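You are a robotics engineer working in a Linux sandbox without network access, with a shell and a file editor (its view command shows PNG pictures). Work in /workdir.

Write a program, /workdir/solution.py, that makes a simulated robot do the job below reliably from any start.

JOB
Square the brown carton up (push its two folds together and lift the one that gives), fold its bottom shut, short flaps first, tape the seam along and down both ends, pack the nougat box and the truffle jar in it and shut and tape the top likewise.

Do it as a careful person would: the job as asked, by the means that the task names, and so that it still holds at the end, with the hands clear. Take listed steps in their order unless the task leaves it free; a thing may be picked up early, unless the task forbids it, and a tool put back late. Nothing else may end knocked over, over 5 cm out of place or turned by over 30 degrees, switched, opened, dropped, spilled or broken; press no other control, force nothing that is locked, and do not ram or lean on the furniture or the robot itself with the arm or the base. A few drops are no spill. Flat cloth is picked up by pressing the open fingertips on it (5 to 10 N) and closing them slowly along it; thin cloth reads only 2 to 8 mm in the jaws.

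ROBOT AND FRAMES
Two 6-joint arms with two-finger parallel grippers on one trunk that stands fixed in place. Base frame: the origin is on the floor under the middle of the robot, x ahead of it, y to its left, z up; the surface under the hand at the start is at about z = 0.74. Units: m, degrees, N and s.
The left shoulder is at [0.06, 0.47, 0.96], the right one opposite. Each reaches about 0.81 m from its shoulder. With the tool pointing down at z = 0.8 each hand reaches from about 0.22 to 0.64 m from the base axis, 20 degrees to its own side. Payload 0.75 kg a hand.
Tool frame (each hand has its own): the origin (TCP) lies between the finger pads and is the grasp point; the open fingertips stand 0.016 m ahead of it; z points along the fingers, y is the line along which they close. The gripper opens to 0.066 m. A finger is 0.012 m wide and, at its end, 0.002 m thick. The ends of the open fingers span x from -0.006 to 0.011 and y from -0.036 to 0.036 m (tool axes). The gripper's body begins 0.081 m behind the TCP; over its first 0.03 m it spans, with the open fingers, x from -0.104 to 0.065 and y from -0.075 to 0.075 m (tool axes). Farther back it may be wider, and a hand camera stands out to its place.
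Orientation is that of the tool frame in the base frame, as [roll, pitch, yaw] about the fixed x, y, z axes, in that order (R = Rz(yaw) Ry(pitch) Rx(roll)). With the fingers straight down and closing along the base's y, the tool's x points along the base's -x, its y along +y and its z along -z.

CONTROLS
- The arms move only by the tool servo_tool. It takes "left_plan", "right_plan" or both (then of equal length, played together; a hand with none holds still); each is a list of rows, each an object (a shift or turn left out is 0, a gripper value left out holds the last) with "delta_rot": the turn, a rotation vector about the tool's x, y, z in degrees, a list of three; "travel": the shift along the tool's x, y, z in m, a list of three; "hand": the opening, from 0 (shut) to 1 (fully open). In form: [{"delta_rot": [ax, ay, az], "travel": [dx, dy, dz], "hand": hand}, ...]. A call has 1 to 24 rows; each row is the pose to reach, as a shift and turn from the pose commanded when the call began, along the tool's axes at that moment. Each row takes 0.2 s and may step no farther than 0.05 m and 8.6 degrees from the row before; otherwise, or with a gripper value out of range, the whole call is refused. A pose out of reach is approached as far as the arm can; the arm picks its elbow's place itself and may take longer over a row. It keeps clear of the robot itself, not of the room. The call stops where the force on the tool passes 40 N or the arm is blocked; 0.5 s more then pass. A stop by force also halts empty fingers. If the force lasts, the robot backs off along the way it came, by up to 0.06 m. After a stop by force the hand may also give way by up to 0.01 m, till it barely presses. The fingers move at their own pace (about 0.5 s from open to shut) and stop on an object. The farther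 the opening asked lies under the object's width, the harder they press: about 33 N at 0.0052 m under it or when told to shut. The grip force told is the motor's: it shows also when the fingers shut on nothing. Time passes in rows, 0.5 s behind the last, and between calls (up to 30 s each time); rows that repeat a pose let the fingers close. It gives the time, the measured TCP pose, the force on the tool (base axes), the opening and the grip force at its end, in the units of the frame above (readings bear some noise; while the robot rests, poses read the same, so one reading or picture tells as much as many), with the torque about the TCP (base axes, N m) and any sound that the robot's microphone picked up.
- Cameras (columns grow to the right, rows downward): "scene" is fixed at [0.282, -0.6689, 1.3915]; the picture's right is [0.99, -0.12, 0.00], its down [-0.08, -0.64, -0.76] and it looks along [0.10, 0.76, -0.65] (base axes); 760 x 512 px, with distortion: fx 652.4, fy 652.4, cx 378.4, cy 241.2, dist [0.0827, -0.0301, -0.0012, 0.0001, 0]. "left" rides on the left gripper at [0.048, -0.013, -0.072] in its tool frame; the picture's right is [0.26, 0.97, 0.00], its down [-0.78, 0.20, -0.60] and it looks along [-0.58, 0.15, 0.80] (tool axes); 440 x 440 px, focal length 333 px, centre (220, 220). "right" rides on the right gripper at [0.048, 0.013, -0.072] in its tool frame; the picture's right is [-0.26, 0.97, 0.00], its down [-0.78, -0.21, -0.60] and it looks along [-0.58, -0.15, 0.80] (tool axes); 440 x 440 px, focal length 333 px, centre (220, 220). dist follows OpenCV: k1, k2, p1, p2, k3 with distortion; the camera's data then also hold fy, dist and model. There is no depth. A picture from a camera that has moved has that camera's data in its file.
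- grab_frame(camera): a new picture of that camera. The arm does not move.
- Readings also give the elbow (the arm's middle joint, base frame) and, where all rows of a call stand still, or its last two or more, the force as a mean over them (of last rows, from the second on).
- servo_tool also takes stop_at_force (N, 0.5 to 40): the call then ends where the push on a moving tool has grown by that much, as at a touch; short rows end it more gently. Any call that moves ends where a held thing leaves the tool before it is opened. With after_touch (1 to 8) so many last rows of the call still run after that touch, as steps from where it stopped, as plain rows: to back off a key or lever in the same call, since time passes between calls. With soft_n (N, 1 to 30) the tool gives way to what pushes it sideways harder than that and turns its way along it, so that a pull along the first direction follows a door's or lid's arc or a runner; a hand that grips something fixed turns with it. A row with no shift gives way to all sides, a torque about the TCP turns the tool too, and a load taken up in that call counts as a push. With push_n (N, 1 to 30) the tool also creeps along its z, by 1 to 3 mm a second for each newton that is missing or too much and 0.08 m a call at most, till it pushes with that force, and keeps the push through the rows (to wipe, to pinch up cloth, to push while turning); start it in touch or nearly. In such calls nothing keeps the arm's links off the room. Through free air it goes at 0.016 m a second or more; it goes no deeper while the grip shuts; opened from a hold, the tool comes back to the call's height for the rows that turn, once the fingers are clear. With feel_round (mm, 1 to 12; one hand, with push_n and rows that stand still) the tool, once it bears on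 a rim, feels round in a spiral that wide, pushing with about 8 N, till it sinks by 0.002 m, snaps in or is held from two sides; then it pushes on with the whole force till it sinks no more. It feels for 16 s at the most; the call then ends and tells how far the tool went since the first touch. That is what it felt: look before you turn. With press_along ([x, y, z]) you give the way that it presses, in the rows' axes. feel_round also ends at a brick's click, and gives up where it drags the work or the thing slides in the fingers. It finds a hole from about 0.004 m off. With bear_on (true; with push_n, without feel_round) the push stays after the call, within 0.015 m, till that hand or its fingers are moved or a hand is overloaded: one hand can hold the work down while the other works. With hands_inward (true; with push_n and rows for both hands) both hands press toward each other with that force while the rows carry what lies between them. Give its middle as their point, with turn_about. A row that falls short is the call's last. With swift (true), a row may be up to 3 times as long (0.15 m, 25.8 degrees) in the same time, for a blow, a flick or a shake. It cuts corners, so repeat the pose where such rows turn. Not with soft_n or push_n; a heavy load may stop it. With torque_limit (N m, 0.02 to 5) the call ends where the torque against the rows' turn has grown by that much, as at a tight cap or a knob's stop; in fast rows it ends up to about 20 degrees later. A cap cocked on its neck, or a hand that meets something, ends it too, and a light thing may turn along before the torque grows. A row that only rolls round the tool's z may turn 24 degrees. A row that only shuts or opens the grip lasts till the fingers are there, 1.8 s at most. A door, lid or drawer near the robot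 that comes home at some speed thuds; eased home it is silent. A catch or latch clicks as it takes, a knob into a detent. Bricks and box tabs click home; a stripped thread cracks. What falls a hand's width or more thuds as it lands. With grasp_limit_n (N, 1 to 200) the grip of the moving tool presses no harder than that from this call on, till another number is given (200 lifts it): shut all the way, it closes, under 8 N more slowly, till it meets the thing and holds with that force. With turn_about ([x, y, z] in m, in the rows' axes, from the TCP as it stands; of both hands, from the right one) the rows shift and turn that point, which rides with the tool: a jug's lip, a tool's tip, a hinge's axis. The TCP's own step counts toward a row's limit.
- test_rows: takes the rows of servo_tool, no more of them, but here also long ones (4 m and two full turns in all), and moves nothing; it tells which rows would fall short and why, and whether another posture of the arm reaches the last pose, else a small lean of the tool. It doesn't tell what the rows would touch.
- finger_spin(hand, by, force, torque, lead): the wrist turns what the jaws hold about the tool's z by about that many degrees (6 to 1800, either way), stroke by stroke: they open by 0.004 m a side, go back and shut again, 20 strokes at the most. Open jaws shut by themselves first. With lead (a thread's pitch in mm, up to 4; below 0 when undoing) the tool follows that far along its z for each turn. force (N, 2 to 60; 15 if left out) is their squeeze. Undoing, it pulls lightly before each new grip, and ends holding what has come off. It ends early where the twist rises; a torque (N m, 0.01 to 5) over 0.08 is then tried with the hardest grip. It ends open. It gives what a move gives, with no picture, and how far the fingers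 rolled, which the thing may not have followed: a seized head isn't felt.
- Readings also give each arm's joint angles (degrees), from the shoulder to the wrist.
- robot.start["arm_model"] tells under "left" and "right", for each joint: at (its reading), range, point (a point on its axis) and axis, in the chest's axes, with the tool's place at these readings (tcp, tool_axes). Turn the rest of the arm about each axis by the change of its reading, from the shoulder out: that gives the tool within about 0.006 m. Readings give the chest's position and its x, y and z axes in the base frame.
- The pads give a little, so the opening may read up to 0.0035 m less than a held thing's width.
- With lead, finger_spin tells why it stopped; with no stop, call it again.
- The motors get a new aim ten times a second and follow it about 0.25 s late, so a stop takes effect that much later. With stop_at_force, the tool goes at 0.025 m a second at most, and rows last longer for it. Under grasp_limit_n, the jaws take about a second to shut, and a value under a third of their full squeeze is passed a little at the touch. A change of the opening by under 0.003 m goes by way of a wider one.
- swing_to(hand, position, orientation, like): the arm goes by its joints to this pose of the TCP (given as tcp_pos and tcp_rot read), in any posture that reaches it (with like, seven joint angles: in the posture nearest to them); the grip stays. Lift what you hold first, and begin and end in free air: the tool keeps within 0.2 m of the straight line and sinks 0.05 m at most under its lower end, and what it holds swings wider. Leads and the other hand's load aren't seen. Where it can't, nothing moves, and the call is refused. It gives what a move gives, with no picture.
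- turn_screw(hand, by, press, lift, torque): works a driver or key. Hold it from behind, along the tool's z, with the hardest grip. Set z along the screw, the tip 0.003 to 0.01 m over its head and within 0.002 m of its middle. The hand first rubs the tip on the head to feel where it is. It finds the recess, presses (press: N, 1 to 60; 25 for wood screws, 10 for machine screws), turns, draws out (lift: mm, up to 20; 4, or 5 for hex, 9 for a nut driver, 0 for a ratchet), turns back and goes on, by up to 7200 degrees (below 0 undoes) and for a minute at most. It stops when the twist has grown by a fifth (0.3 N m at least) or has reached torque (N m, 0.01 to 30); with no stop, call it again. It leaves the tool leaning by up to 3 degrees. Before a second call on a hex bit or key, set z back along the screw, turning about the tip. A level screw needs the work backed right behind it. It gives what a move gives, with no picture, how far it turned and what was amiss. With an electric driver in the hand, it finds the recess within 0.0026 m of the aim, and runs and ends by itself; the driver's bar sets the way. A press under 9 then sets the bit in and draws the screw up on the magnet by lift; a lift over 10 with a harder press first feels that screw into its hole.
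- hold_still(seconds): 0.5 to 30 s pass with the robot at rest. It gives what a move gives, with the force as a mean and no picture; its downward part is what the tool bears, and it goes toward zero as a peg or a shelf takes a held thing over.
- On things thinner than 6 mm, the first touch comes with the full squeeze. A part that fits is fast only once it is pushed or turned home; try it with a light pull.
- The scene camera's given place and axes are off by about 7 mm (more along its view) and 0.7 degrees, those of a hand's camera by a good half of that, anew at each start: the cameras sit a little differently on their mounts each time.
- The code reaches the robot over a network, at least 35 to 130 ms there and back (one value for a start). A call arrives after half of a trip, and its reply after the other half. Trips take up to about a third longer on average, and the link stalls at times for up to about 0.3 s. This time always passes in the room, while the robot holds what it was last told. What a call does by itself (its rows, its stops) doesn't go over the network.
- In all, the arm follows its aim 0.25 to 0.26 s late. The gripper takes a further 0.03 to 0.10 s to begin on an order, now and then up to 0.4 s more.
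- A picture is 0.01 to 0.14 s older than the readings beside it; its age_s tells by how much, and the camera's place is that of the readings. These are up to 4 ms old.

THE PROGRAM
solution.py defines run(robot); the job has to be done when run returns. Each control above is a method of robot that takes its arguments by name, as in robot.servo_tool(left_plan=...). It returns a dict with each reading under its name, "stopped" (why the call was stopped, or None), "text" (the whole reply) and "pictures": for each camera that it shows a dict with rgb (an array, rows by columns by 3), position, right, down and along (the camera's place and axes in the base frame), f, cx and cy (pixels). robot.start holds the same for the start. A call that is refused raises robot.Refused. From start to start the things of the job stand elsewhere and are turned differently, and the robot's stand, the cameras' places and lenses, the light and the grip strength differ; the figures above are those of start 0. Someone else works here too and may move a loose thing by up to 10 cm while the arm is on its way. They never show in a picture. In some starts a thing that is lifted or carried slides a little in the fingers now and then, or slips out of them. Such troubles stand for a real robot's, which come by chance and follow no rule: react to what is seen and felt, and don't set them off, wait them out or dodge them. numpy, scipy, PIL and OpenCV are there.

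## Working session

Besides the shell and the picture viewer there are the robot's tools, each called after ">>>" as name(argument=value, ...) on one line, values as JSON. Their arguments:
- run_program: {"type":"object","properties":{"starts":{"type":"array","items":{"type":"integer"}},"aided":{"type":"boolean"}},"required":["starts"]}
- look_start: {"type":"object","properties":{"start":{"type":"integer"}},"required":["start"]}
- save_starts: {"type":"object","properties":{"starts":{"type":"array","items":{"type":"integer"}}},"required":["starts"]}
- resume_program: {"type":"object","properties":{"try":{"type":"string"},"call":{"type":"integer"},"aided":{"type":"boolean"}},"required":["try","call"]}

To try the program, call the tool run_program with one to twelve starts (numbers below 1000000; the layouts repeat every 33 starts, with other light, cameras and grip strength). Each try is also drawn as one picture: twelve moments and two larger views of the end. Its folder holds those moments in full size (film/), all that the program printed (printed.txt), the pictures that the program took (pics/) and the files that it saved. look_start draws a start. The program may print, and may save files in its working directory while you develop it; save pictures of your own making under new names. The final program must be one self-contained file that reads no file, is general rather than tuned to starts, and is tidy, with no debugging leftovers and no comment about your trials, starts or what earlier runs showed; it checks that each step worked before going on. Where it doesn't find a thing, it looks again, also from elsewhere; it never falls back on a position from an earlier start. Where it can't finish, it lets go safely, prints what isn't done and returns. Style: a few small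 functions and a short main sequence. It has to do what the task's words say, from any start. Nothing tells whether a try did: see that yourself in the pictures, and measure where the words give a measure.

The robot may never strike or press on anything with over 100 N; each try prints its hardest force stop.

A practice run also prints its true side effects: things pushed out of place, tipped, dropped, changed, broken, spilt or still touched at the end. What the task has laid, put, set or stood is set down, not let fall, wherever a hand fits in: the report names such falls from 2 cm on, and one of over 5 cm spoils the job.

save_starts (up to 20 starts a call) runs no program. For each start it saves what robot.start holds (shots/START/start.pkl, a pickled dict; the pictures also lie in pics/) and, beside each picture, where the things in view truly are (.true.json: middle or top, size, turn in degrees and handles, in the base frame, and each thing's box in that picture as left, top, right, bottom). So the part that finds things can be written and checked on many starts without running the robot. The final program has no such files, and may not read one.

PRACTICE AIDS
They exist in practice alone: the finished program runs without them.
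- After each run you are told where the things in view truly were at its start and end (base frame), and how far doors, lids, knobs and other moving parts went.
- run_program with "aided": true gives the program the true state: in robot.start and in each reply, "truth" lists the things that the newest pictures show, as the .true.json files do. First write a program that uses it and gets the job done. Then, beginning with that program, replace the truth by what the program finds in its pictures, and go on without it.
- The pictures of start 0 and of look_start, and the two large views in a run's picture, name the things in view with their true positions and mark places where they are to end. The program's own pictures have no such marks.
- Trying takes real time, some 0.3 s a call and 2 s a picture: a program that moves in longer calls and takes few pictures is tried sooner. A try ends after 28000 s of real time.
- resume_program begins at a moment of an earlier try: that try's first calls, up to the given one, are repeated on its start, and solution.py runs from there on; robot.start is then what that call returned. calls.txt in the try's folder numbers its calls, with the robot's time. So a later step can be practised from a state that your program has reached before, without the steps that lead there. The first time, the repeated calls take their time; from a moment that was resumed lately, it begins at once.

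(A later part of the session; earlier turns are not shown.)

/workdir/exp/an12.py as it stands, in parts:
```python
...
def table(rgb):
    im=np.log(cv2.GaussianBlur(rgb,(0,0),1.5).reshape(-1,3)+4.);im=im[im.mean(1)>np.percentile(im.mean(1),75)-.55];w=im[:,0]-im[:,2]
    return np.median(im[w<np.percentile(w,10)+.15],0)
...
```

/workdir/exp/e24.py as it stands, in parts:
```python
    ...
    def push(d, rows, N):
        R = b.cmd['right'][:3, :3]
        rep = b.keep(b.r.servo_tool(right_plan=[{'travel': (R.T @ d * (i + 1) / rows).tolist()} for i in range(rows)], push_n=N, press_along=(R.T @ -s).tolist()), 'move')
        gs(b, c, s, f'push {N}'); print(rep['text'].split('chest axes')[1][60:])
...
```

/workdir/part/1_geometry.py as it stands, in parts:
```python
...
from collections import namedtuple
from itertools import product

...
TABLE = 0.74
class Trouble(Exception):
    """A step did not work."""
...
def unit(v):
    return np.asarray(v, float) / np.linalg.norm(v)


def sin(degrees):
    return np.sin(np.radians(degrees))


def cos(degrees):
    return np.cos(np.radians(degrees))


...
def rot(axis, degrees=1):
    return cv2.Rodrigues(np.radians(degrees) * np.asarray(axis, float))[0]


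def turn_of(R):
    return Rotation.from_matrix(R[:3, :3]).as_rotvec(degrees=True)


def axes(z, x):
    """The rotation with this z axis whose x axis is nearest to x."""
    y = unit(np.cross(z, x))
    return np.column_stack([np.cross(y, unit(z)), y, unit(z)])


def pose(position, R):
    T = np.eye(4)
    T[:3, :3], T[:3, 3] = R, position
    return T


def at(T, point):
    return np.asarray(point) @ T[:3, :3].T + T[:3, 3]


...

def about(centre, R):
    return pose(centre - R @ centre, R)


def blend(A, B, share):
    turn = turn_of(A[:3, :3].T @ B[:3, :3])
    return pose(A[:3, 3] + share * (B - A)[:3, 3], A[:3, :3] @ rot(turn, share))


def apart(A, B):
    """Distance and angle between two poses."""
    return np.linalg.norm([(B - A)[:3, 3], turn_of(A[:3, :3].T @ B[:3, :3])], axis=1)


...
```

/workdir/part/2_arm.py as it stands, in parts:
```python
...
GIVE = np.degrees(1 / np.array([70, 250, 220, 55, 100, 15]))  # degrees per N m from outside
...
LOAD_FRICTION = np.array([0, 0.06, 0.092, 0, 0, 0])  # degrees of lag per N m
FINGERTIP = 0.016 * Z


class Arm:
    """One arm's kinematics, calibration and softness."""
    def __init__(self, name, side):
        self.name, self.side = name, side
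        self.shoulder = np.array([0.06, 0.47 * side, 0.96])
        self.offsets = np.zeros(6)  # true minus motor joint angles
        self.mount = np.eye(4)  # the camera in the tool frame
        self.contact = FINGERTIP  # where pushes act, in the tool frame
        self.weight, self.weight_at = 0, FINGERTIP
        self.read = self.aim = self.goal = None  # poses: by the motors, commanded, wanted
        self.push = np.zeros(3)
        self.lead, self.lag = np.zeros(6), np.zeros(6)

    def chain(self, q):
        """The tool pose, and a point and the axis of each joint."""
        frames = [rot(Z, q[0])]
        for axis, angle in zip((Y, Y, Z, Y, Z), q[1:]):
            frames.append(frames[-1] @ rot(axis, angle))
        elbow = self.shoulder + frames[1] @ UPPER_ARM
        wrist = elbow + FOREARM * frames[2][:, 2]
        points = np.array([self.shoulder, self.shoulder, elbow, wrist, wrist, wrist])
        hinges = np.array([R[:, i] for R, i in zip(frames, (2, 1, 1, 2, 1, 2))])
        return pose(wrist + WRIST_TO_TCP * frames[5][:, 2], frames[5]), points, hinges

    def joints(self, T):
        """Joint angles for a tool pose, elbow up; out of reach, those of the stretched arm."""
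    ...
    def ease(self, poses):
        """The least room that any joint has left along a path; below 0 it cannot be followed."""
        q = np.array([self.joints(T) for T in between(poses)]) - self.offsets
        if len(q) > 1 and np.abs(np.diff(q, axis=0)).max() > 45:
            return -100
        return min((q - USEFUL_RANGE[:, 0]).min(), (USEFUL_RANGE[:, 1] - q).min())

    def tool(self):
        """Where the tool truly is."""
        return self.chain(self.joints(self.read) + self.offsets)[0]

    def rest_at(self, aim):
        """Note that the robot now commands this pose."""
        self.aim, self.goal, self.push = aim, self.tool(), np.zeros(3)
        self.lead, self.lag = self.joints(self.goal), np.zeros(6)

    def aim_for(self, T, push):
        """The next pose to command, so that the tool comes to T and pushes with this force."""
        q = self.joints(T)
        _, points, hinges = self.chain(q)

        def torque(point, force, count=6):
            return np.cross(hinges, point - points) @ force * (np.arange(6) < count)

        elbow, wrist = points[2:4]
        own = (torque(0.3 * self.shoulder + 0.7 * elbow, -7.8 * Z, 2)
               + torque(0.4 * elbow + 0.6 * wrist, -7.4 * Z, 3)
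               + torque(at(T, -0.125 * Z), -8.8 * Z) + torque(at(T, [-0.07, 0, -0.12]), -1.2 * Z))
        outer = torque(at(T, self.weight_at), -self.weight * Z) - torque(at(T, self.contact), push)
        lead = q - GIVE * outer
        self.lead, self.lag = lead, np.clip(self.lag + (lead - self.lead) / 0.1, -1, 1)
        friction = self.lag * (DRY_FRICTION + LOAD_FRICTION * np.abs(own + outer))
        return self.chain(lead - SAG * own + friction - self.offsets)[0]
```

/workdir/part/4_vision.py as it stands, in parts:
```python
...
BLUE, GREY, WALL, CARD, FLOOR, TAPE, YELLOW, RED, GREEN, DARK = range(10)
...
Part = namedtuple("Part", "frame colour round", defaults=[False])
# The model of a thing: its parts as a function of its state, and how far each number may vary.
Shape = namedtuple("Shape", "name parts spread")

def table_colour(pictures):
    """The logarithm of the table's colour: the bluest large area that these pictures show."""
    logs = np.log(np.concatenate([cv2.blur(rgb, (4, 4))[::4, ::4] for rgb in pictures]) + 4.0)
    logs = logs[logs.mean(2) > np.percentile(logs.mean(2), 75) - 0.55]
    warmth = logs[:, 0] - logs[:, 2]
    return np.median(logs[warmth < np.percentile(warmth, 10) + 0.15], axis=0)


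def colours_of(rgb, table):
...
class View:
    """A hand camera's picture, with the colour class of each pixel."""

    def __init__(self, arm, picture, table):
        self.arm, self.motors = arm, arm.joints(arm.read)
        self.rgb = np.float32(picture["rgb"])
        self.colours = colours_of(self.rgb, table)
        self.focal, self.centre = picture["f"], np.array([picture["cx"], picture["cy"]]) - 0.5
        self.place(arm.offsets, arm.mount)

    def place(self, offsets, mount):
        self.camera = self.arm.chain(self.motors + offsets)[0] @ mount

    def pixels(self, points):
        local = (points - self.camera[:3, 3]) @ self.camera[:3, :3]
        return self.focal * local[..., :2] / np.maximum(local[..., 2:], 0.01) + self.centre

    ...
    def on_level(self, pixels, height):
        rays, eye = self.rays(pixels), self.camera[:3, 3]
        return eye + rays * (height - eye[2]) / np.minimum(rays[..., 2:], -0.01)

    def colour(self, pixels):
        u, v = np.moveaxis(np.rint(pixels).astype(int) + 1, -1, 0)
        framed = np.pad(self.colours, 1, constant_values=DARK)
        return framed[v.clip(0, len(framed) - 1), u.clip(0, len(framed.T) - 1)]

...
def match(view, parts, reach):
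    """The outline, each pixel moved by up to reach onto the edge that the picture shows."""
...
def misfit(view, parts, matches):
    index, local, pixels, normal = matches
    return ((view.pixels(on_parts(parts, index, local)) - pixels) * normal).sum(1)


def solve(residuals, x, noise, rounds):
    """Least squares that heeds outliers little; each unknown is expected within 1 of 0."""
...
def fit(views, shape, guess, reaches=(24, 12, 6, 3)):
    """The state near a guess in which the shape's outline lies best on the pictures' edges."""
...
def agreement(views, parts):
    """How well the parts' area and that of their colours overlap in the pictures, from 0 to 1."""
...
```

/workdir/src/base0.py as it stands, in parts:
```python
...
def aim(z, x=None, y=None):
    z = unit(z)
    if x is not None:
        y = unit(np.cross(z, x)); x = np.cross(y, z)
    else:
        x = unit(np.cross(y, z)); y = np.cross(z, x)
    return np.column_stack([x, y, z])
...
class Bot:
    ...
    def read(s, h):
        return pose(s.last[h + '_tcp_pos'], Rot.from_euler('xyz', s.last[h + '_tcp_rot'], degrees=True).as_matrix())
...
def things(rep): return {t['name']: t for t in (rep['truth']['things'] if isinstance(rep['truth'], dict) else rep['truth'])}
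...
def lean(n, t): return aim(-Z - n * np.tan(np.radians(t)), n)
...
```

View /workdir/view/a.jpg

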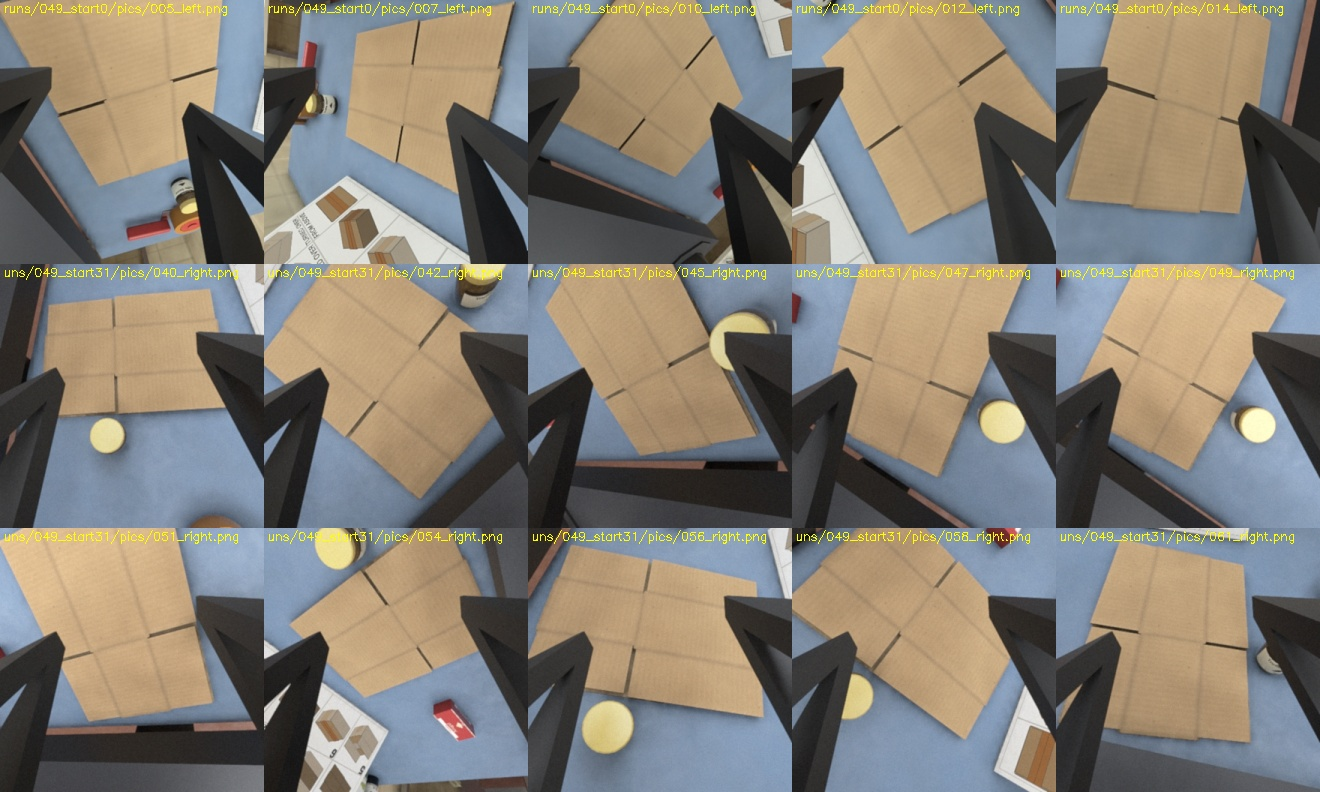

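```bash
cd /workdir && df -h . | tail -1 && git init -q 2>/dev/null; mv part/4_vision.py part/3_vision.py; rm part/5_shapes.py
python3 - <<'E'
import re
s=open('/workdir/part/1_geometry.py').read()
s=s.replace("from itertools import product","from itertools import islice, product")
s=s.replace('''def pose(position, R):''','''def lean(out, tilt):
    """Fingers down, the hand leaning toward a level direction, its camera on that side."""
    return axes(-cos(tilt) * Z - sin(tilt) * out, cos(tilt) * out - sin(tilt) * Z)


def pose(position, R=np.eye(3)):''')
s=s.replace('''def about(centre, R):
    return pose(centre - R @ centre, R)
''','''def placing(point, place, R):
    """The pose with this rotation that brings one of its own points to a place."""
    return pose(place - R @ point, R)
''')
open('/workdir/part/1_geometry.py','w').write(s)
s=open('/workdir/part/2_arm.py').read()
s=s.replace('''FINGERTIP = 0.016 * Z
''','''FINGERTIP, OPEN = 0.016 * Z, 0.066
MOUNTS = {"left": pose([0.0484, -0.0128, -0.0727], rot([-31.16, -23.965, 72.425])),
          "right": pose([0.0484, 0.0128, -0.0727], rot([-25.675, -33.36, 100.79]))}
# Balls (x, y, z, radius) that fill the hand behind the fingers, in the tool frame.
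HAND = np.array([[0, -0.055, -0.095, 0.025], [0, 0.055, -0.095, 0.025], [0.05, 0, -0.09, 0.022],
                 [-0.075, 0, -0.11, 0.033], [0, 0, -0.13, 0.045], [0, 0, -0.2, 0.045]])
''')
a=s.index('        self.offsets = np.zeros(6)');b=s.index('    def chain')
s=s[:a]+'''        self.home = pose([0.3, 0.46 * side, 1.04], lean(-X, 0))
        self.offsets = np.zeros(6)  # true minus motor joint angles
        self.mount = MOUNTS[name]  # the camera in the tool frame
        self.contact = FINGERTIP  # where pushes act, in the tool frame
        self.weight, self.load = 0, np.zeros((1, 4))  # what it holds; balls, the heavy one first
        self.opening = self.gap = OPEN  # asked and measured
        self.read = self.aim = self.goal = None  # poses: by the motors, commanded, wanted
        self.push = self.lead = self.lag = self.posture = self.table_colour = None

'''+s[b:]
a=s.index('    def rest_at');b=s.index('    def aim_for')
s=s[:a]+'''    def balls(self, T):
        """Balls that fill the forearm, the hand and its load."""
        elbow, wrist = self.chain(self.joints(T))[1][2:4]
        fingers = [[0.002, side * (self.opening / 2 + out), z, radius] for side in (-1, 1)
                   for out, z, radius in ((0.002, 0.01, 0.007), (0.012, -0.035, 0.018))]
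        balls = np.vstack([HAND, fingers, self.load])
        balls[:, :3] = at(T, balls[:, :3])
        return np.vstack([balls, np.linspace(np.r_[elbow, 0.04], np.r_[wrist, 0.04], 6)])

    def facing(self, target, R, distance):
        """The tool pose that shows a point between and above the fingers."""
        return placing(at(self.mount, distance * unit([0, -0.17, 1])), target, R)

'''+s[b:]
s=s.replace("torque(at(T, self.weight_at), -self.weight * Z) - torque(at(T, self.contact), push)","-torque(at(T, self.load[0, :3]), self.weight * Z) - torque(at(T, self.contact), push)")
s=s.replace('''        lead = q - GIVE * outer
        self.lead, self.lag = lead, np.clip(self.lag + (lead - self.lead) / 0.1, -1, 1)
''','''        lead = q - GIVE * outer
        self.lead, self.lag = lead, np.clip(self.lag + (lead - self.lead) / 0.1, -1, 1)
        self.goal, self.push = T, push
''')
open('/workdir/part/2_arm.py','w').write(s)
s=open('/workdir/part/3_vision.py').read()
s=s.replace("def __init__(self, arm, picture, table):","def __init__(self, arm, picture):").replace("colours_of(self.rgb, table)","colours_of(self.rgb, arm.table_colour)")
s+='''

def patches(view, colour):
    """The pixels of the three largest patches of a colour."""
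    mask = cv2.morphologyEx(np.uint8(view.colours == colour), cv2.MORPH_OPEN, np.ones((3, 3)))
    _, labels, stats, _ = cv2.connectedComponentsWithStats(mask)
    largest = 1 + np.argsort(-stats[1:, cv2.CC_STAT_AREA])[:3]
    return [np.argwhere(labels == i)[:, ::-1] for i in largest if stats[i, cv2.CC_STAT_AREA] > 150]


def locate(views, shape, guess):
    """A thing's state and its agreement; failing the guess, each patch of its colour is tried."""
    def score(state):
        return agreement(views, shape.parts(state))

    state = fit(views, shape, guess)
    if score(state) < 0.9:
        trials = []
        for view, turn in product(views, range(-shape.period // 2, shape.period // 2, 20)):
            trial = np.r_[0, 0, guess[2] + turn, guess[3:]]
            parts = shape.parts(trial)
            middle = np.mean([p.frame[:3, 3] for p in parts if p.colour == parts[0].colour], axis=0)
            for patch in patches(view, parts[0].colour):
                spot = view.on_level(patch.mean(0), middle[2]) - middle
                trials.append(np.r_[spot[:2], trial[2:]])
        fits = [fit(views, shape, fit(views, shape, trial, (60, 40)))
                for trial in sorted(trials, key=score)[-3:]]
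        state = max([state] + fits, key=score)
    return state, score(state)
'''
s=s.replace('''# The model of a thing: its parts as a function of its state, and how far each number may vary.
Shape = namedtuple("Shape", "name parts spread")''','''# The model of a thing: its parts as a function of its state (x, y, heading and more), how far
# each number of the state may vary, and the turn after which the thing looks the same.
Shape = namedtuple("Shape", "name parts spread period")''')
open('/workdir/part/3_vision.py','w').write(s)
E
cat > part/4_shapes.py <<'E'


# ---------------------------------------------------------------- the things

LENGTH, WIDTH, FLAP, BOARD = 0.2, 0.14, 0.071, 0.003
ROLL, CORNER, LOWER, UPPER = 3, 4, 5, 6  # places in the carton's state; four flaps from UPPER on
# middle, direction along it, outward normal, half length and half height, in the carton's frame
Wall = namedtuple("Wall", "middle along out length height")


def block(T, centre, half, colour=DARK, round=False):
    return Part(T @ pose(centre, np.diag(half)), colour, round)


def distances(points, parts):
    """How far each point is from the nearest of the parts."""
    nearest = np.inf
    for part in parts:
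        local = np.abs(at(np.linalg.inv(part.frame), points))
        if part.round:
            local[:, 0], local[:, 1] = np.hypot(local[:, 0], local[:, 1]), 0
        beyond = np.maximum(local - 1, 0) * np.linalg.norm(part.frame[:3, :3], axis=0)
        nearest = np.minimum(nearest, np.linalg.norm(beyond, axis=1))
    return nearest


def on_table(state, height=0, R=np.eye(3)):
    return pose([state[0], state[1], TABLE + height], rot(Z, state[2]) @ R)


def walls(corner):
    """The four walls at this corner angle, a long one first. The carton's x is along its seam."""
    across = WIDTH / 2 * rot(Z, corner) @ X
    posts = [a * LENGTH / 2 * X + b * across for a, b in ((-1, -1), (1, -1), (1, 1), (-1, 1))]
    result = []
    for a, b, height in zip(posts, posts[1:] + posts[:1], (0.0505, 0.047) * 2):
        along = unit(b - a)
        out = along[[1, 0, 2]] * [1, -1, 0]
        result.append(Wall((a + b + BOARD * out) / 2, along, out, (b - a) @ along / 2, height))
    return result


def panels(T, corner, lower=0, upper=(0, 0, 0, 0)):
    """The carton's walls and flaps. A flap's angle is 0 when straight and 90 when shut."""
    parts = []
    for wall, fold in zip(walls(corner), upper):
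        W = T @ pose(wall.middle, np.column_stack([wall.along, -wall.out, Z]))
        parts.append(block(W, 0, [wall.length, BOARD / 2, wall.height], CARD))
        for end, angle in ((1, fold), (-1, lower)):
            hinge = W @ pose(end * wall.height * Z, rot(X, -end * angle))
            half = [wall.length - BOARD, BOARD / 2, FLAP / 2]
            parts.append(block(hinge, end * FLAP / 2 * Z, half, CARD))
    return parts


def flat_parts(state):
    """The state ends with a tilt and a rise that take up an uncalibrated camera's error."""
    return panels(on_table(state, 0.006 + state[5], rot([*state[3:5], 0]) @ rot(X, 90)), 2.4)


def carton_pose(state, pitch=0):
    """The carton's middle and axes as it rests on the table."""
    R = rot(Y, pitch) @ rot(X, state[ROLL])
    heights = [part.frame[2] for part in panels(pose(0, R), state[CORNER], state[LOWER])]
    return on_table(state, max(np.abs(row[:3]).sum() - row[3] for row in heights), R)


def carton_parts(state):
    return panels(carton_pose(state), state[CORNER], state[LOWER], state[UPPER:])


def nougat_parts(state):
    """The state ends with the height of what it stands on."""
    return [block(on_table(state, state[3]), 0.017 * Z, [0.065, 0.025, 0.017], RED)]


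def jar_parts(state):
    """The state ends with the height of what it stands on."""
    T = on_table(state, state[3])
    return [block(T, 0.066 * Z, [0.0235, 0.0235, 0.006], YELLOW, True),
            block(T, 0.027 * Z, [0.026, 0.026, 0.027], DARK, True)]


def gun_parts(T):
    """Tape roll, hub, handle and roller. The origin is in the roller; x points from the handle."""
    return [block(T, [-0.104, 0.06, 0], [0.055, 0.055, 0.024], TAPE, True),
            block(T, [-0.104, 0.06, 0], [0.038, 0.038, 0.025], RED, True),
            block(T, [-0.2285, 0.034, 0], [0.0665, 0.0115, 0.016], RED),
            block(T, 0, [0.012, 0.012, 0.026], DARK, True)]


FLAT = Shape("flat carton", flat_parts, (0.03, 0.03, 10, 0, 0, 0), 180)
CARTON = Shape("carton", carton_parts, (0.03, 0.03, 10, 0, 4, 0, 8, 8, 8, 8), 180)
NOUGAT = Shape("nougat box", nougat_parts, (0.03, 0.03, 10, 0), 180)
JAR = Shape("truffle jar", jar_parts, (0.03, 0.03, 0, 0), 20)
GUN = Shape("tape gun", lambda state: gun_parts(on_table(state, 0.029)), (0.03, 0.03, 10), 360)
E
cat > part/5_motion.py <<'E'


# ---------------------------------------------------------------- motion

class Rig:
    """Both arms, their cameras and what is known of the table."""

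    def __init__(self, robot):
        self.robot, self.heard = robot, ""
        self.arms = self.left, self.right = Arm("left", 1), Arm("right", -1)
        self.dice = np.random.default_rng(0)
        self.things = {}  # shape: last known state, of all that no hand holds
        self.furniture = [block(pose(0), [0.5, 0, TABLE - 0.5], [1, 1, 0.5]),
                          block(pose(0), [0, 0, 0.5], [0.18, 1, 0.32])]
        self.furniture += [block(pose(arm.shoulder), 0, [0.07, 0.07, 0.15]) for arm in self.arms]
        self.site = self.gun_home = None  # where the carton is worked on; where the gun lay
        self.note(robot.start)
        self.relax()

    def note(self, reply):
        for arm in self.arms:
            R = Rotation.from_euler("xyz", reply[f"{arm.name}_tcp_rot"], degrees=True).as_matrix()
            arm.read = pose(reply[f"{arm.name}_tcp_pos"], R)
            arm.gap = reply[f"{arm.name}_finger_gap"]
            arm.posture = reply[f"{arm.name}_joint angles"]
        self.heard += str(reply.get("heard", ""))

    def relax(self):
        """Command both hands to stay where they are, without any push."""
        for arm in self.arms:
            arm.lead, arm.lag = arm.joints(arm.tool()), np.zeros(6)
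            arm.aim = arm.aim_for(arm.tool(), 0 * Z)
            angles = Rotation.from_matrix(arm.aim[:3, :3]).as_euler("xyz", degrees=True)
            self.note(self.robot.swing_to(hand=arm.name, position=arm.aim[:3, 3].tolist(),
                                          orientation=angles.tolist(), like=arm.posture))

    def move(self, paths, speed=0.1):
        """Lead arms in step through their waypoints: poses, or pairs of a pose and a push."""
        rows = {arm: [] for arm in paths}
        for stage in zip(*paths.values()):
            legs = {arm: (arm.goal, arm.push, *(way if isinstance(way, tuple) else (way, 0 * Z)))
                    for arm, way in zip(paths, stage)}
            count = 1 + int(max(max(*apart(A, B) / [0.2 * speed, 6], np.linalg.norm(b - a) / 3)
                                for A, a, B, b in legs.values()))
            for arm, (A, a, B, b) in legs.items():
                rows[arm] += [arm.aim_for(blend(A, B, share), a + share * (b - a))
                              for share in np.linspace(0, 1, count + 1)[1:]]
        while any(rows.values()):
            self.send({arm: aims[:24] for arm, aims in rows.items()})
            rows = {arm: aims[24:] for arm, aims in rows.items()}

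    def send(self, rows):
        plans = {}
        for arm, aims in rows.items():
            plans[f"{arm.name}_plan"] = [
                {"travel": step[:3, 3].tolist(), "delta_rot": turn_of(step).tolist(),
                 "hand": arm.opening / OPEN} for step in np.linalg.inv(arm.aim) @ aims]
            arm.aim = aims[-1]
        reply = self.robot.servo_tool(**plans)
        self.note(reply)
        if reply["stopped"]:
            self.relax()
            raise Trouble(f"a move was stopped: {reply['stopped']}")

    def grip(self, arms, opening):
        for arm in arms:
            arm.opening = opening
        self.send({arm: [arm.aim] for arm in arms})

    def wait(self, seconds=0.5):
        self.note(self.robot.hold_still(seconds=seconds))

    def look(self, arms):
        self.wait()
        pictures = [self.robot.grab_frame(camera=arm.name)["pictures"][arm.name] for arm in arms]
        for arm, picture in zip(arms, pictures):
            if arm.table_colour is None:
                first = self.robot.start["pictures"][arm.name]
                arm.table_colour = table_colour([first["rgb"], picture["rgb"]])
        return [View(arm, picture) for arm, picture in zip(arms, pictures)]

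    def parts(self, but=None):
        return [part for shape, state in self.things.items() if shape != but
                for part in shape.parts(state)]

    def room(self, arm, poses, but=None):
        """For each pose, how far the arm stays from the furniture, the things and the other arm."""
        other = self.right if arm is self.left else self.left
        own, others = np.vstack([arm.balls(T) for T in poses]), other.balls(other.goal)
        to_other = np.linalg.norm(own[:, None, :3] - others[:, :3], axis=2) - others[:, 3]
        gaps = np.minimum(to_other.min(1), distances(own[:, :3], self.furniture + self.parts(but)))
        return (gaps - own[:, 3]).reshape(len(poses), -1).min(1)

    def travel(self, arm, goal):
        """Bring a hand to a pose through free air, on a curve that strays as little as it can."""
        first, last = arm.joints(arm.goal), arm.joints(goal)
        shares = np.linspace(0, 1, 4 + int(np.abs(last - first).max() / 5))
        at_first, at_last = self.room(arm, [arm.goal, goal]) - 0.003
        needed = np.minimum(at_first + 0.1 * shares, at_last + 0.1 * (1 - shares)).clip(max=0.03)
        least_ease = min(0, arm.ease([arm.goal]), arm.ease([goal])) - 0.1
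        for stray in np.linspace(0, 40, 400):
            bow = np.outer(4 * shares * (1 - shares), stray * self.dice.normal(size=6))
            path = [arm.chain(q)[0] for q in first + np.outer(shares, last - first) + bow]
            clear = all(self.room(arm, path) > needed - stray / 3000)
            if clear and arm.ease(path) > least_ease:
                return self.move({arm: path[1:]}, 0.18)
        raise Trouble(f"the {arm.name} hand finds no free way")

    def choose(self, arm, paths, but=None):
        """The path that leaves the joints most play and its ends most room."""
        def merit(path):
            return min(arm.ease(path), 10 + 500 * self.room(arm, [path[0], path[-1]], but).min())

        best = max(paths, key=merit)
        if arm.ease(best) < 0:
            raise Trouble(f"the {arm.name} hand cannot reach its work")
        return best
E
cat > part/6_seeing.py <<'E'


# ---------------------------------------------------------------- finding and calibrating

def viewpoints(rig, arm, target):
    """Varied tool poses, in reach and in free air, from which the hand's camera sees a point."""
    for R in Rotation.random(20000, rig.dice).as_matrix():
        T = arm.facing(target, R, rig.dice.uniform(0.3, 0.42))
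        steep = (T @ arm.mount)[2, 2] < -0.62 and T[2, 3] > TABLE + 0.19 and 0.2 < T[0, 3] < 0.44
        if steep and arm.ease([T]) > 12 and rig.room(arm, [T])[0] > 0.06:
            yield T


def middle_of(parts):
    return np.mean([part.frame[:3, 3] for part in parts], axis=0)


def find(rig, shape, arms):
    """Where a thing is, seen from where these hands are or, failing that, from elsewhere."""
    guess = rig.things[shape]
    for stray in (0, 0.05, 0.1, 0.1, 0.15, None):
        state, score = locate(rig.look(arms), shape, guess)
        if score > 0.8:
            rig.things[shape] = state
            return state
        for arm in arms if stray is not None else ():
            target = middle_of(shape.parts(guess)) + rot(Z, rig.dice.uniform(0, 360)) @ X * stray
            rig.travel(arm, next(viewpoints(rig, arm, target), arm.home))
    raise Trouble(f"the {shape.name} is not to be seen as it should be")


def watch(rig, shape, arms):
    """Find a thing from above and from each hand's own side."""
    target = middle_of(shape.parts(rig.things[shape]))
    for arm in arms:
        out = unit((arm.shoulder - target) * [0.3 if len(arms) > 1 else 1, 1, 0])
        rig.travel(arm, rig.choose(arm, [[arm.facing(target, lean(out, 12), 0.39)]])[0])
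    rig.grip(arms, OPEN)
    return find(rig, shape, arms)


def fingertips(views):
    """The pixels of the open fingers' near corners: the tips of what is dark in every view."""
    dark = np.uint8(np.mean([view.colours == DARK for view in views], axis=0) > 0.7)
    fingers = sorted(patches(dark)[:2], key=lambda patch: patch[:, 0].mean())
    return np.array([patch[np.argmax(patch @ [inward, -1])]
                     for patch, inward in zip(fingers, (0.5, -0.5))])


def adjust(rig, views, states):
    """Fit both arms' joint offsets and camera mounts so that all views show the same carton."""
    matches = [match(view, flat_parts(state), 3) for view, state in zip(views, states)]
    tips = {arm: fingertips([view for view in views if view.arm is arm]) for arm in rig.arms}
    corners = np.array([[0.008, -0.0342, 0.016], [0.008, 0.0342, 0.016]])

    def residuals(x):
        rig.things[FLAT] = np.r_[states[0][:3] + x[:3] * FLAT.spread[:3], 0, 0, 0]
        for arm, own in zip(rig.arms, x[3:].reshape(2, 12)):
            arm.offsets = own[:6] * [2, 1, 1, 4, 3, 5]
            arm.mount = MOUNTS[arm.name] @ pose(0.004 * own[6:9], rot(own[9:], 0.3))
        parts, errors = flat_parts(rig.things[FLAT]), []
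        for view, matched in zip(views, matches):
            view.place()
            errors += [misfit(view, parts, matched),
                       (view.pixels(at(view.tool, corners)) - tips[view.arm]).ravel() / 2]
        return np.concatenate(errors)

    residuals(solve(residuals, np.zeros(27), 1.5, 7))


def calibrate(rig):
    """Picture the flat carton from many sides and learn each arm's errors; gives the views."""
    loose = FLAT._replace(spread=(0.03, 0.03, 10, 5, 5, 0.02))
    views, states, state = [], [], np.array([0.4, 0, -90, 0, 0, 0])
    for arm in rig.arms:
        rig.travel(arm, arm.facing(on_table(state)[:3, 3], lean(arm.side * Y, 0), 0.42))
        state = locate(rig.look([arm]), loose, state * [1, 1, 1, 0, 0, 0])[0]
        poses = list(islice(viewpoints(rig, arm, on_table(state)[:3, 3]), 12))
        while poses:
            poses.sort(key=lambda T: -np.abs(arm.joints(T) - arm.joints(arm.goal)).max())
            rig.travel(arm, poses.pop())
            view, = rig.look([arm])
            seen, score = locate([view], loose, state * [1, 1, 1, 0, 0, 0])
            if score > 0.9:
                views, states, state = views + [view], states + [seen], seen
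        rig.travel(arm, arm.home)
        if sum(view.arm is arm for view in views) < 8:
            raise Trouble("the flat carton is not to be seen")
    adjust(rig, views, states)
    rig.relax()
    if min(agreement([view], flat_parts(rig.things[FLAT])) for view in views) < 0.92:
        raise Trouble("the views of the flat carton disagree")
    return views
E
python3 - <<'E'
s=open('/workdir/part/3_vision.py').read()
s=s.replace('''        self.place(arm.offsets, arm.mount)

    def place(self, offsets, mount):
        self.camera = self.arm.chain(self.motors + offsets)[0] @ mount
''','''        self.place()

    def place(self):
        """Work out, by the arm's present calibration, where the picture was taken."""
        self.tool = self.arm.chain(self.motors + self.arm.offsets)[0]
        self.camera = self.tool @ self.arm.mount
''')
s=s.replace('''def patches(view, colour):
    """The pixels of the three largest patches of a colour."""
    mask = cv2.morphologyEx(np.uint8(view.colours == colour), cv2.MORPH_OPEN, np.ones((3, 3)))''','''def patches(mask):
    """The pixels of each of a mask's three largest patches."""
    mask = cv2.morphologyEx(np.uint8(mask), cv2.MORPH_OPEN, np.ones((3, 3)))''').replace("patches(view, parts[0].colour)","patches(view.colours == parts[0].colour)")
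open('/workdir/part/3_vision.py','w').write(s)
E
```

```text
/dev/vda        252G  2.2G   79G   3% /
```

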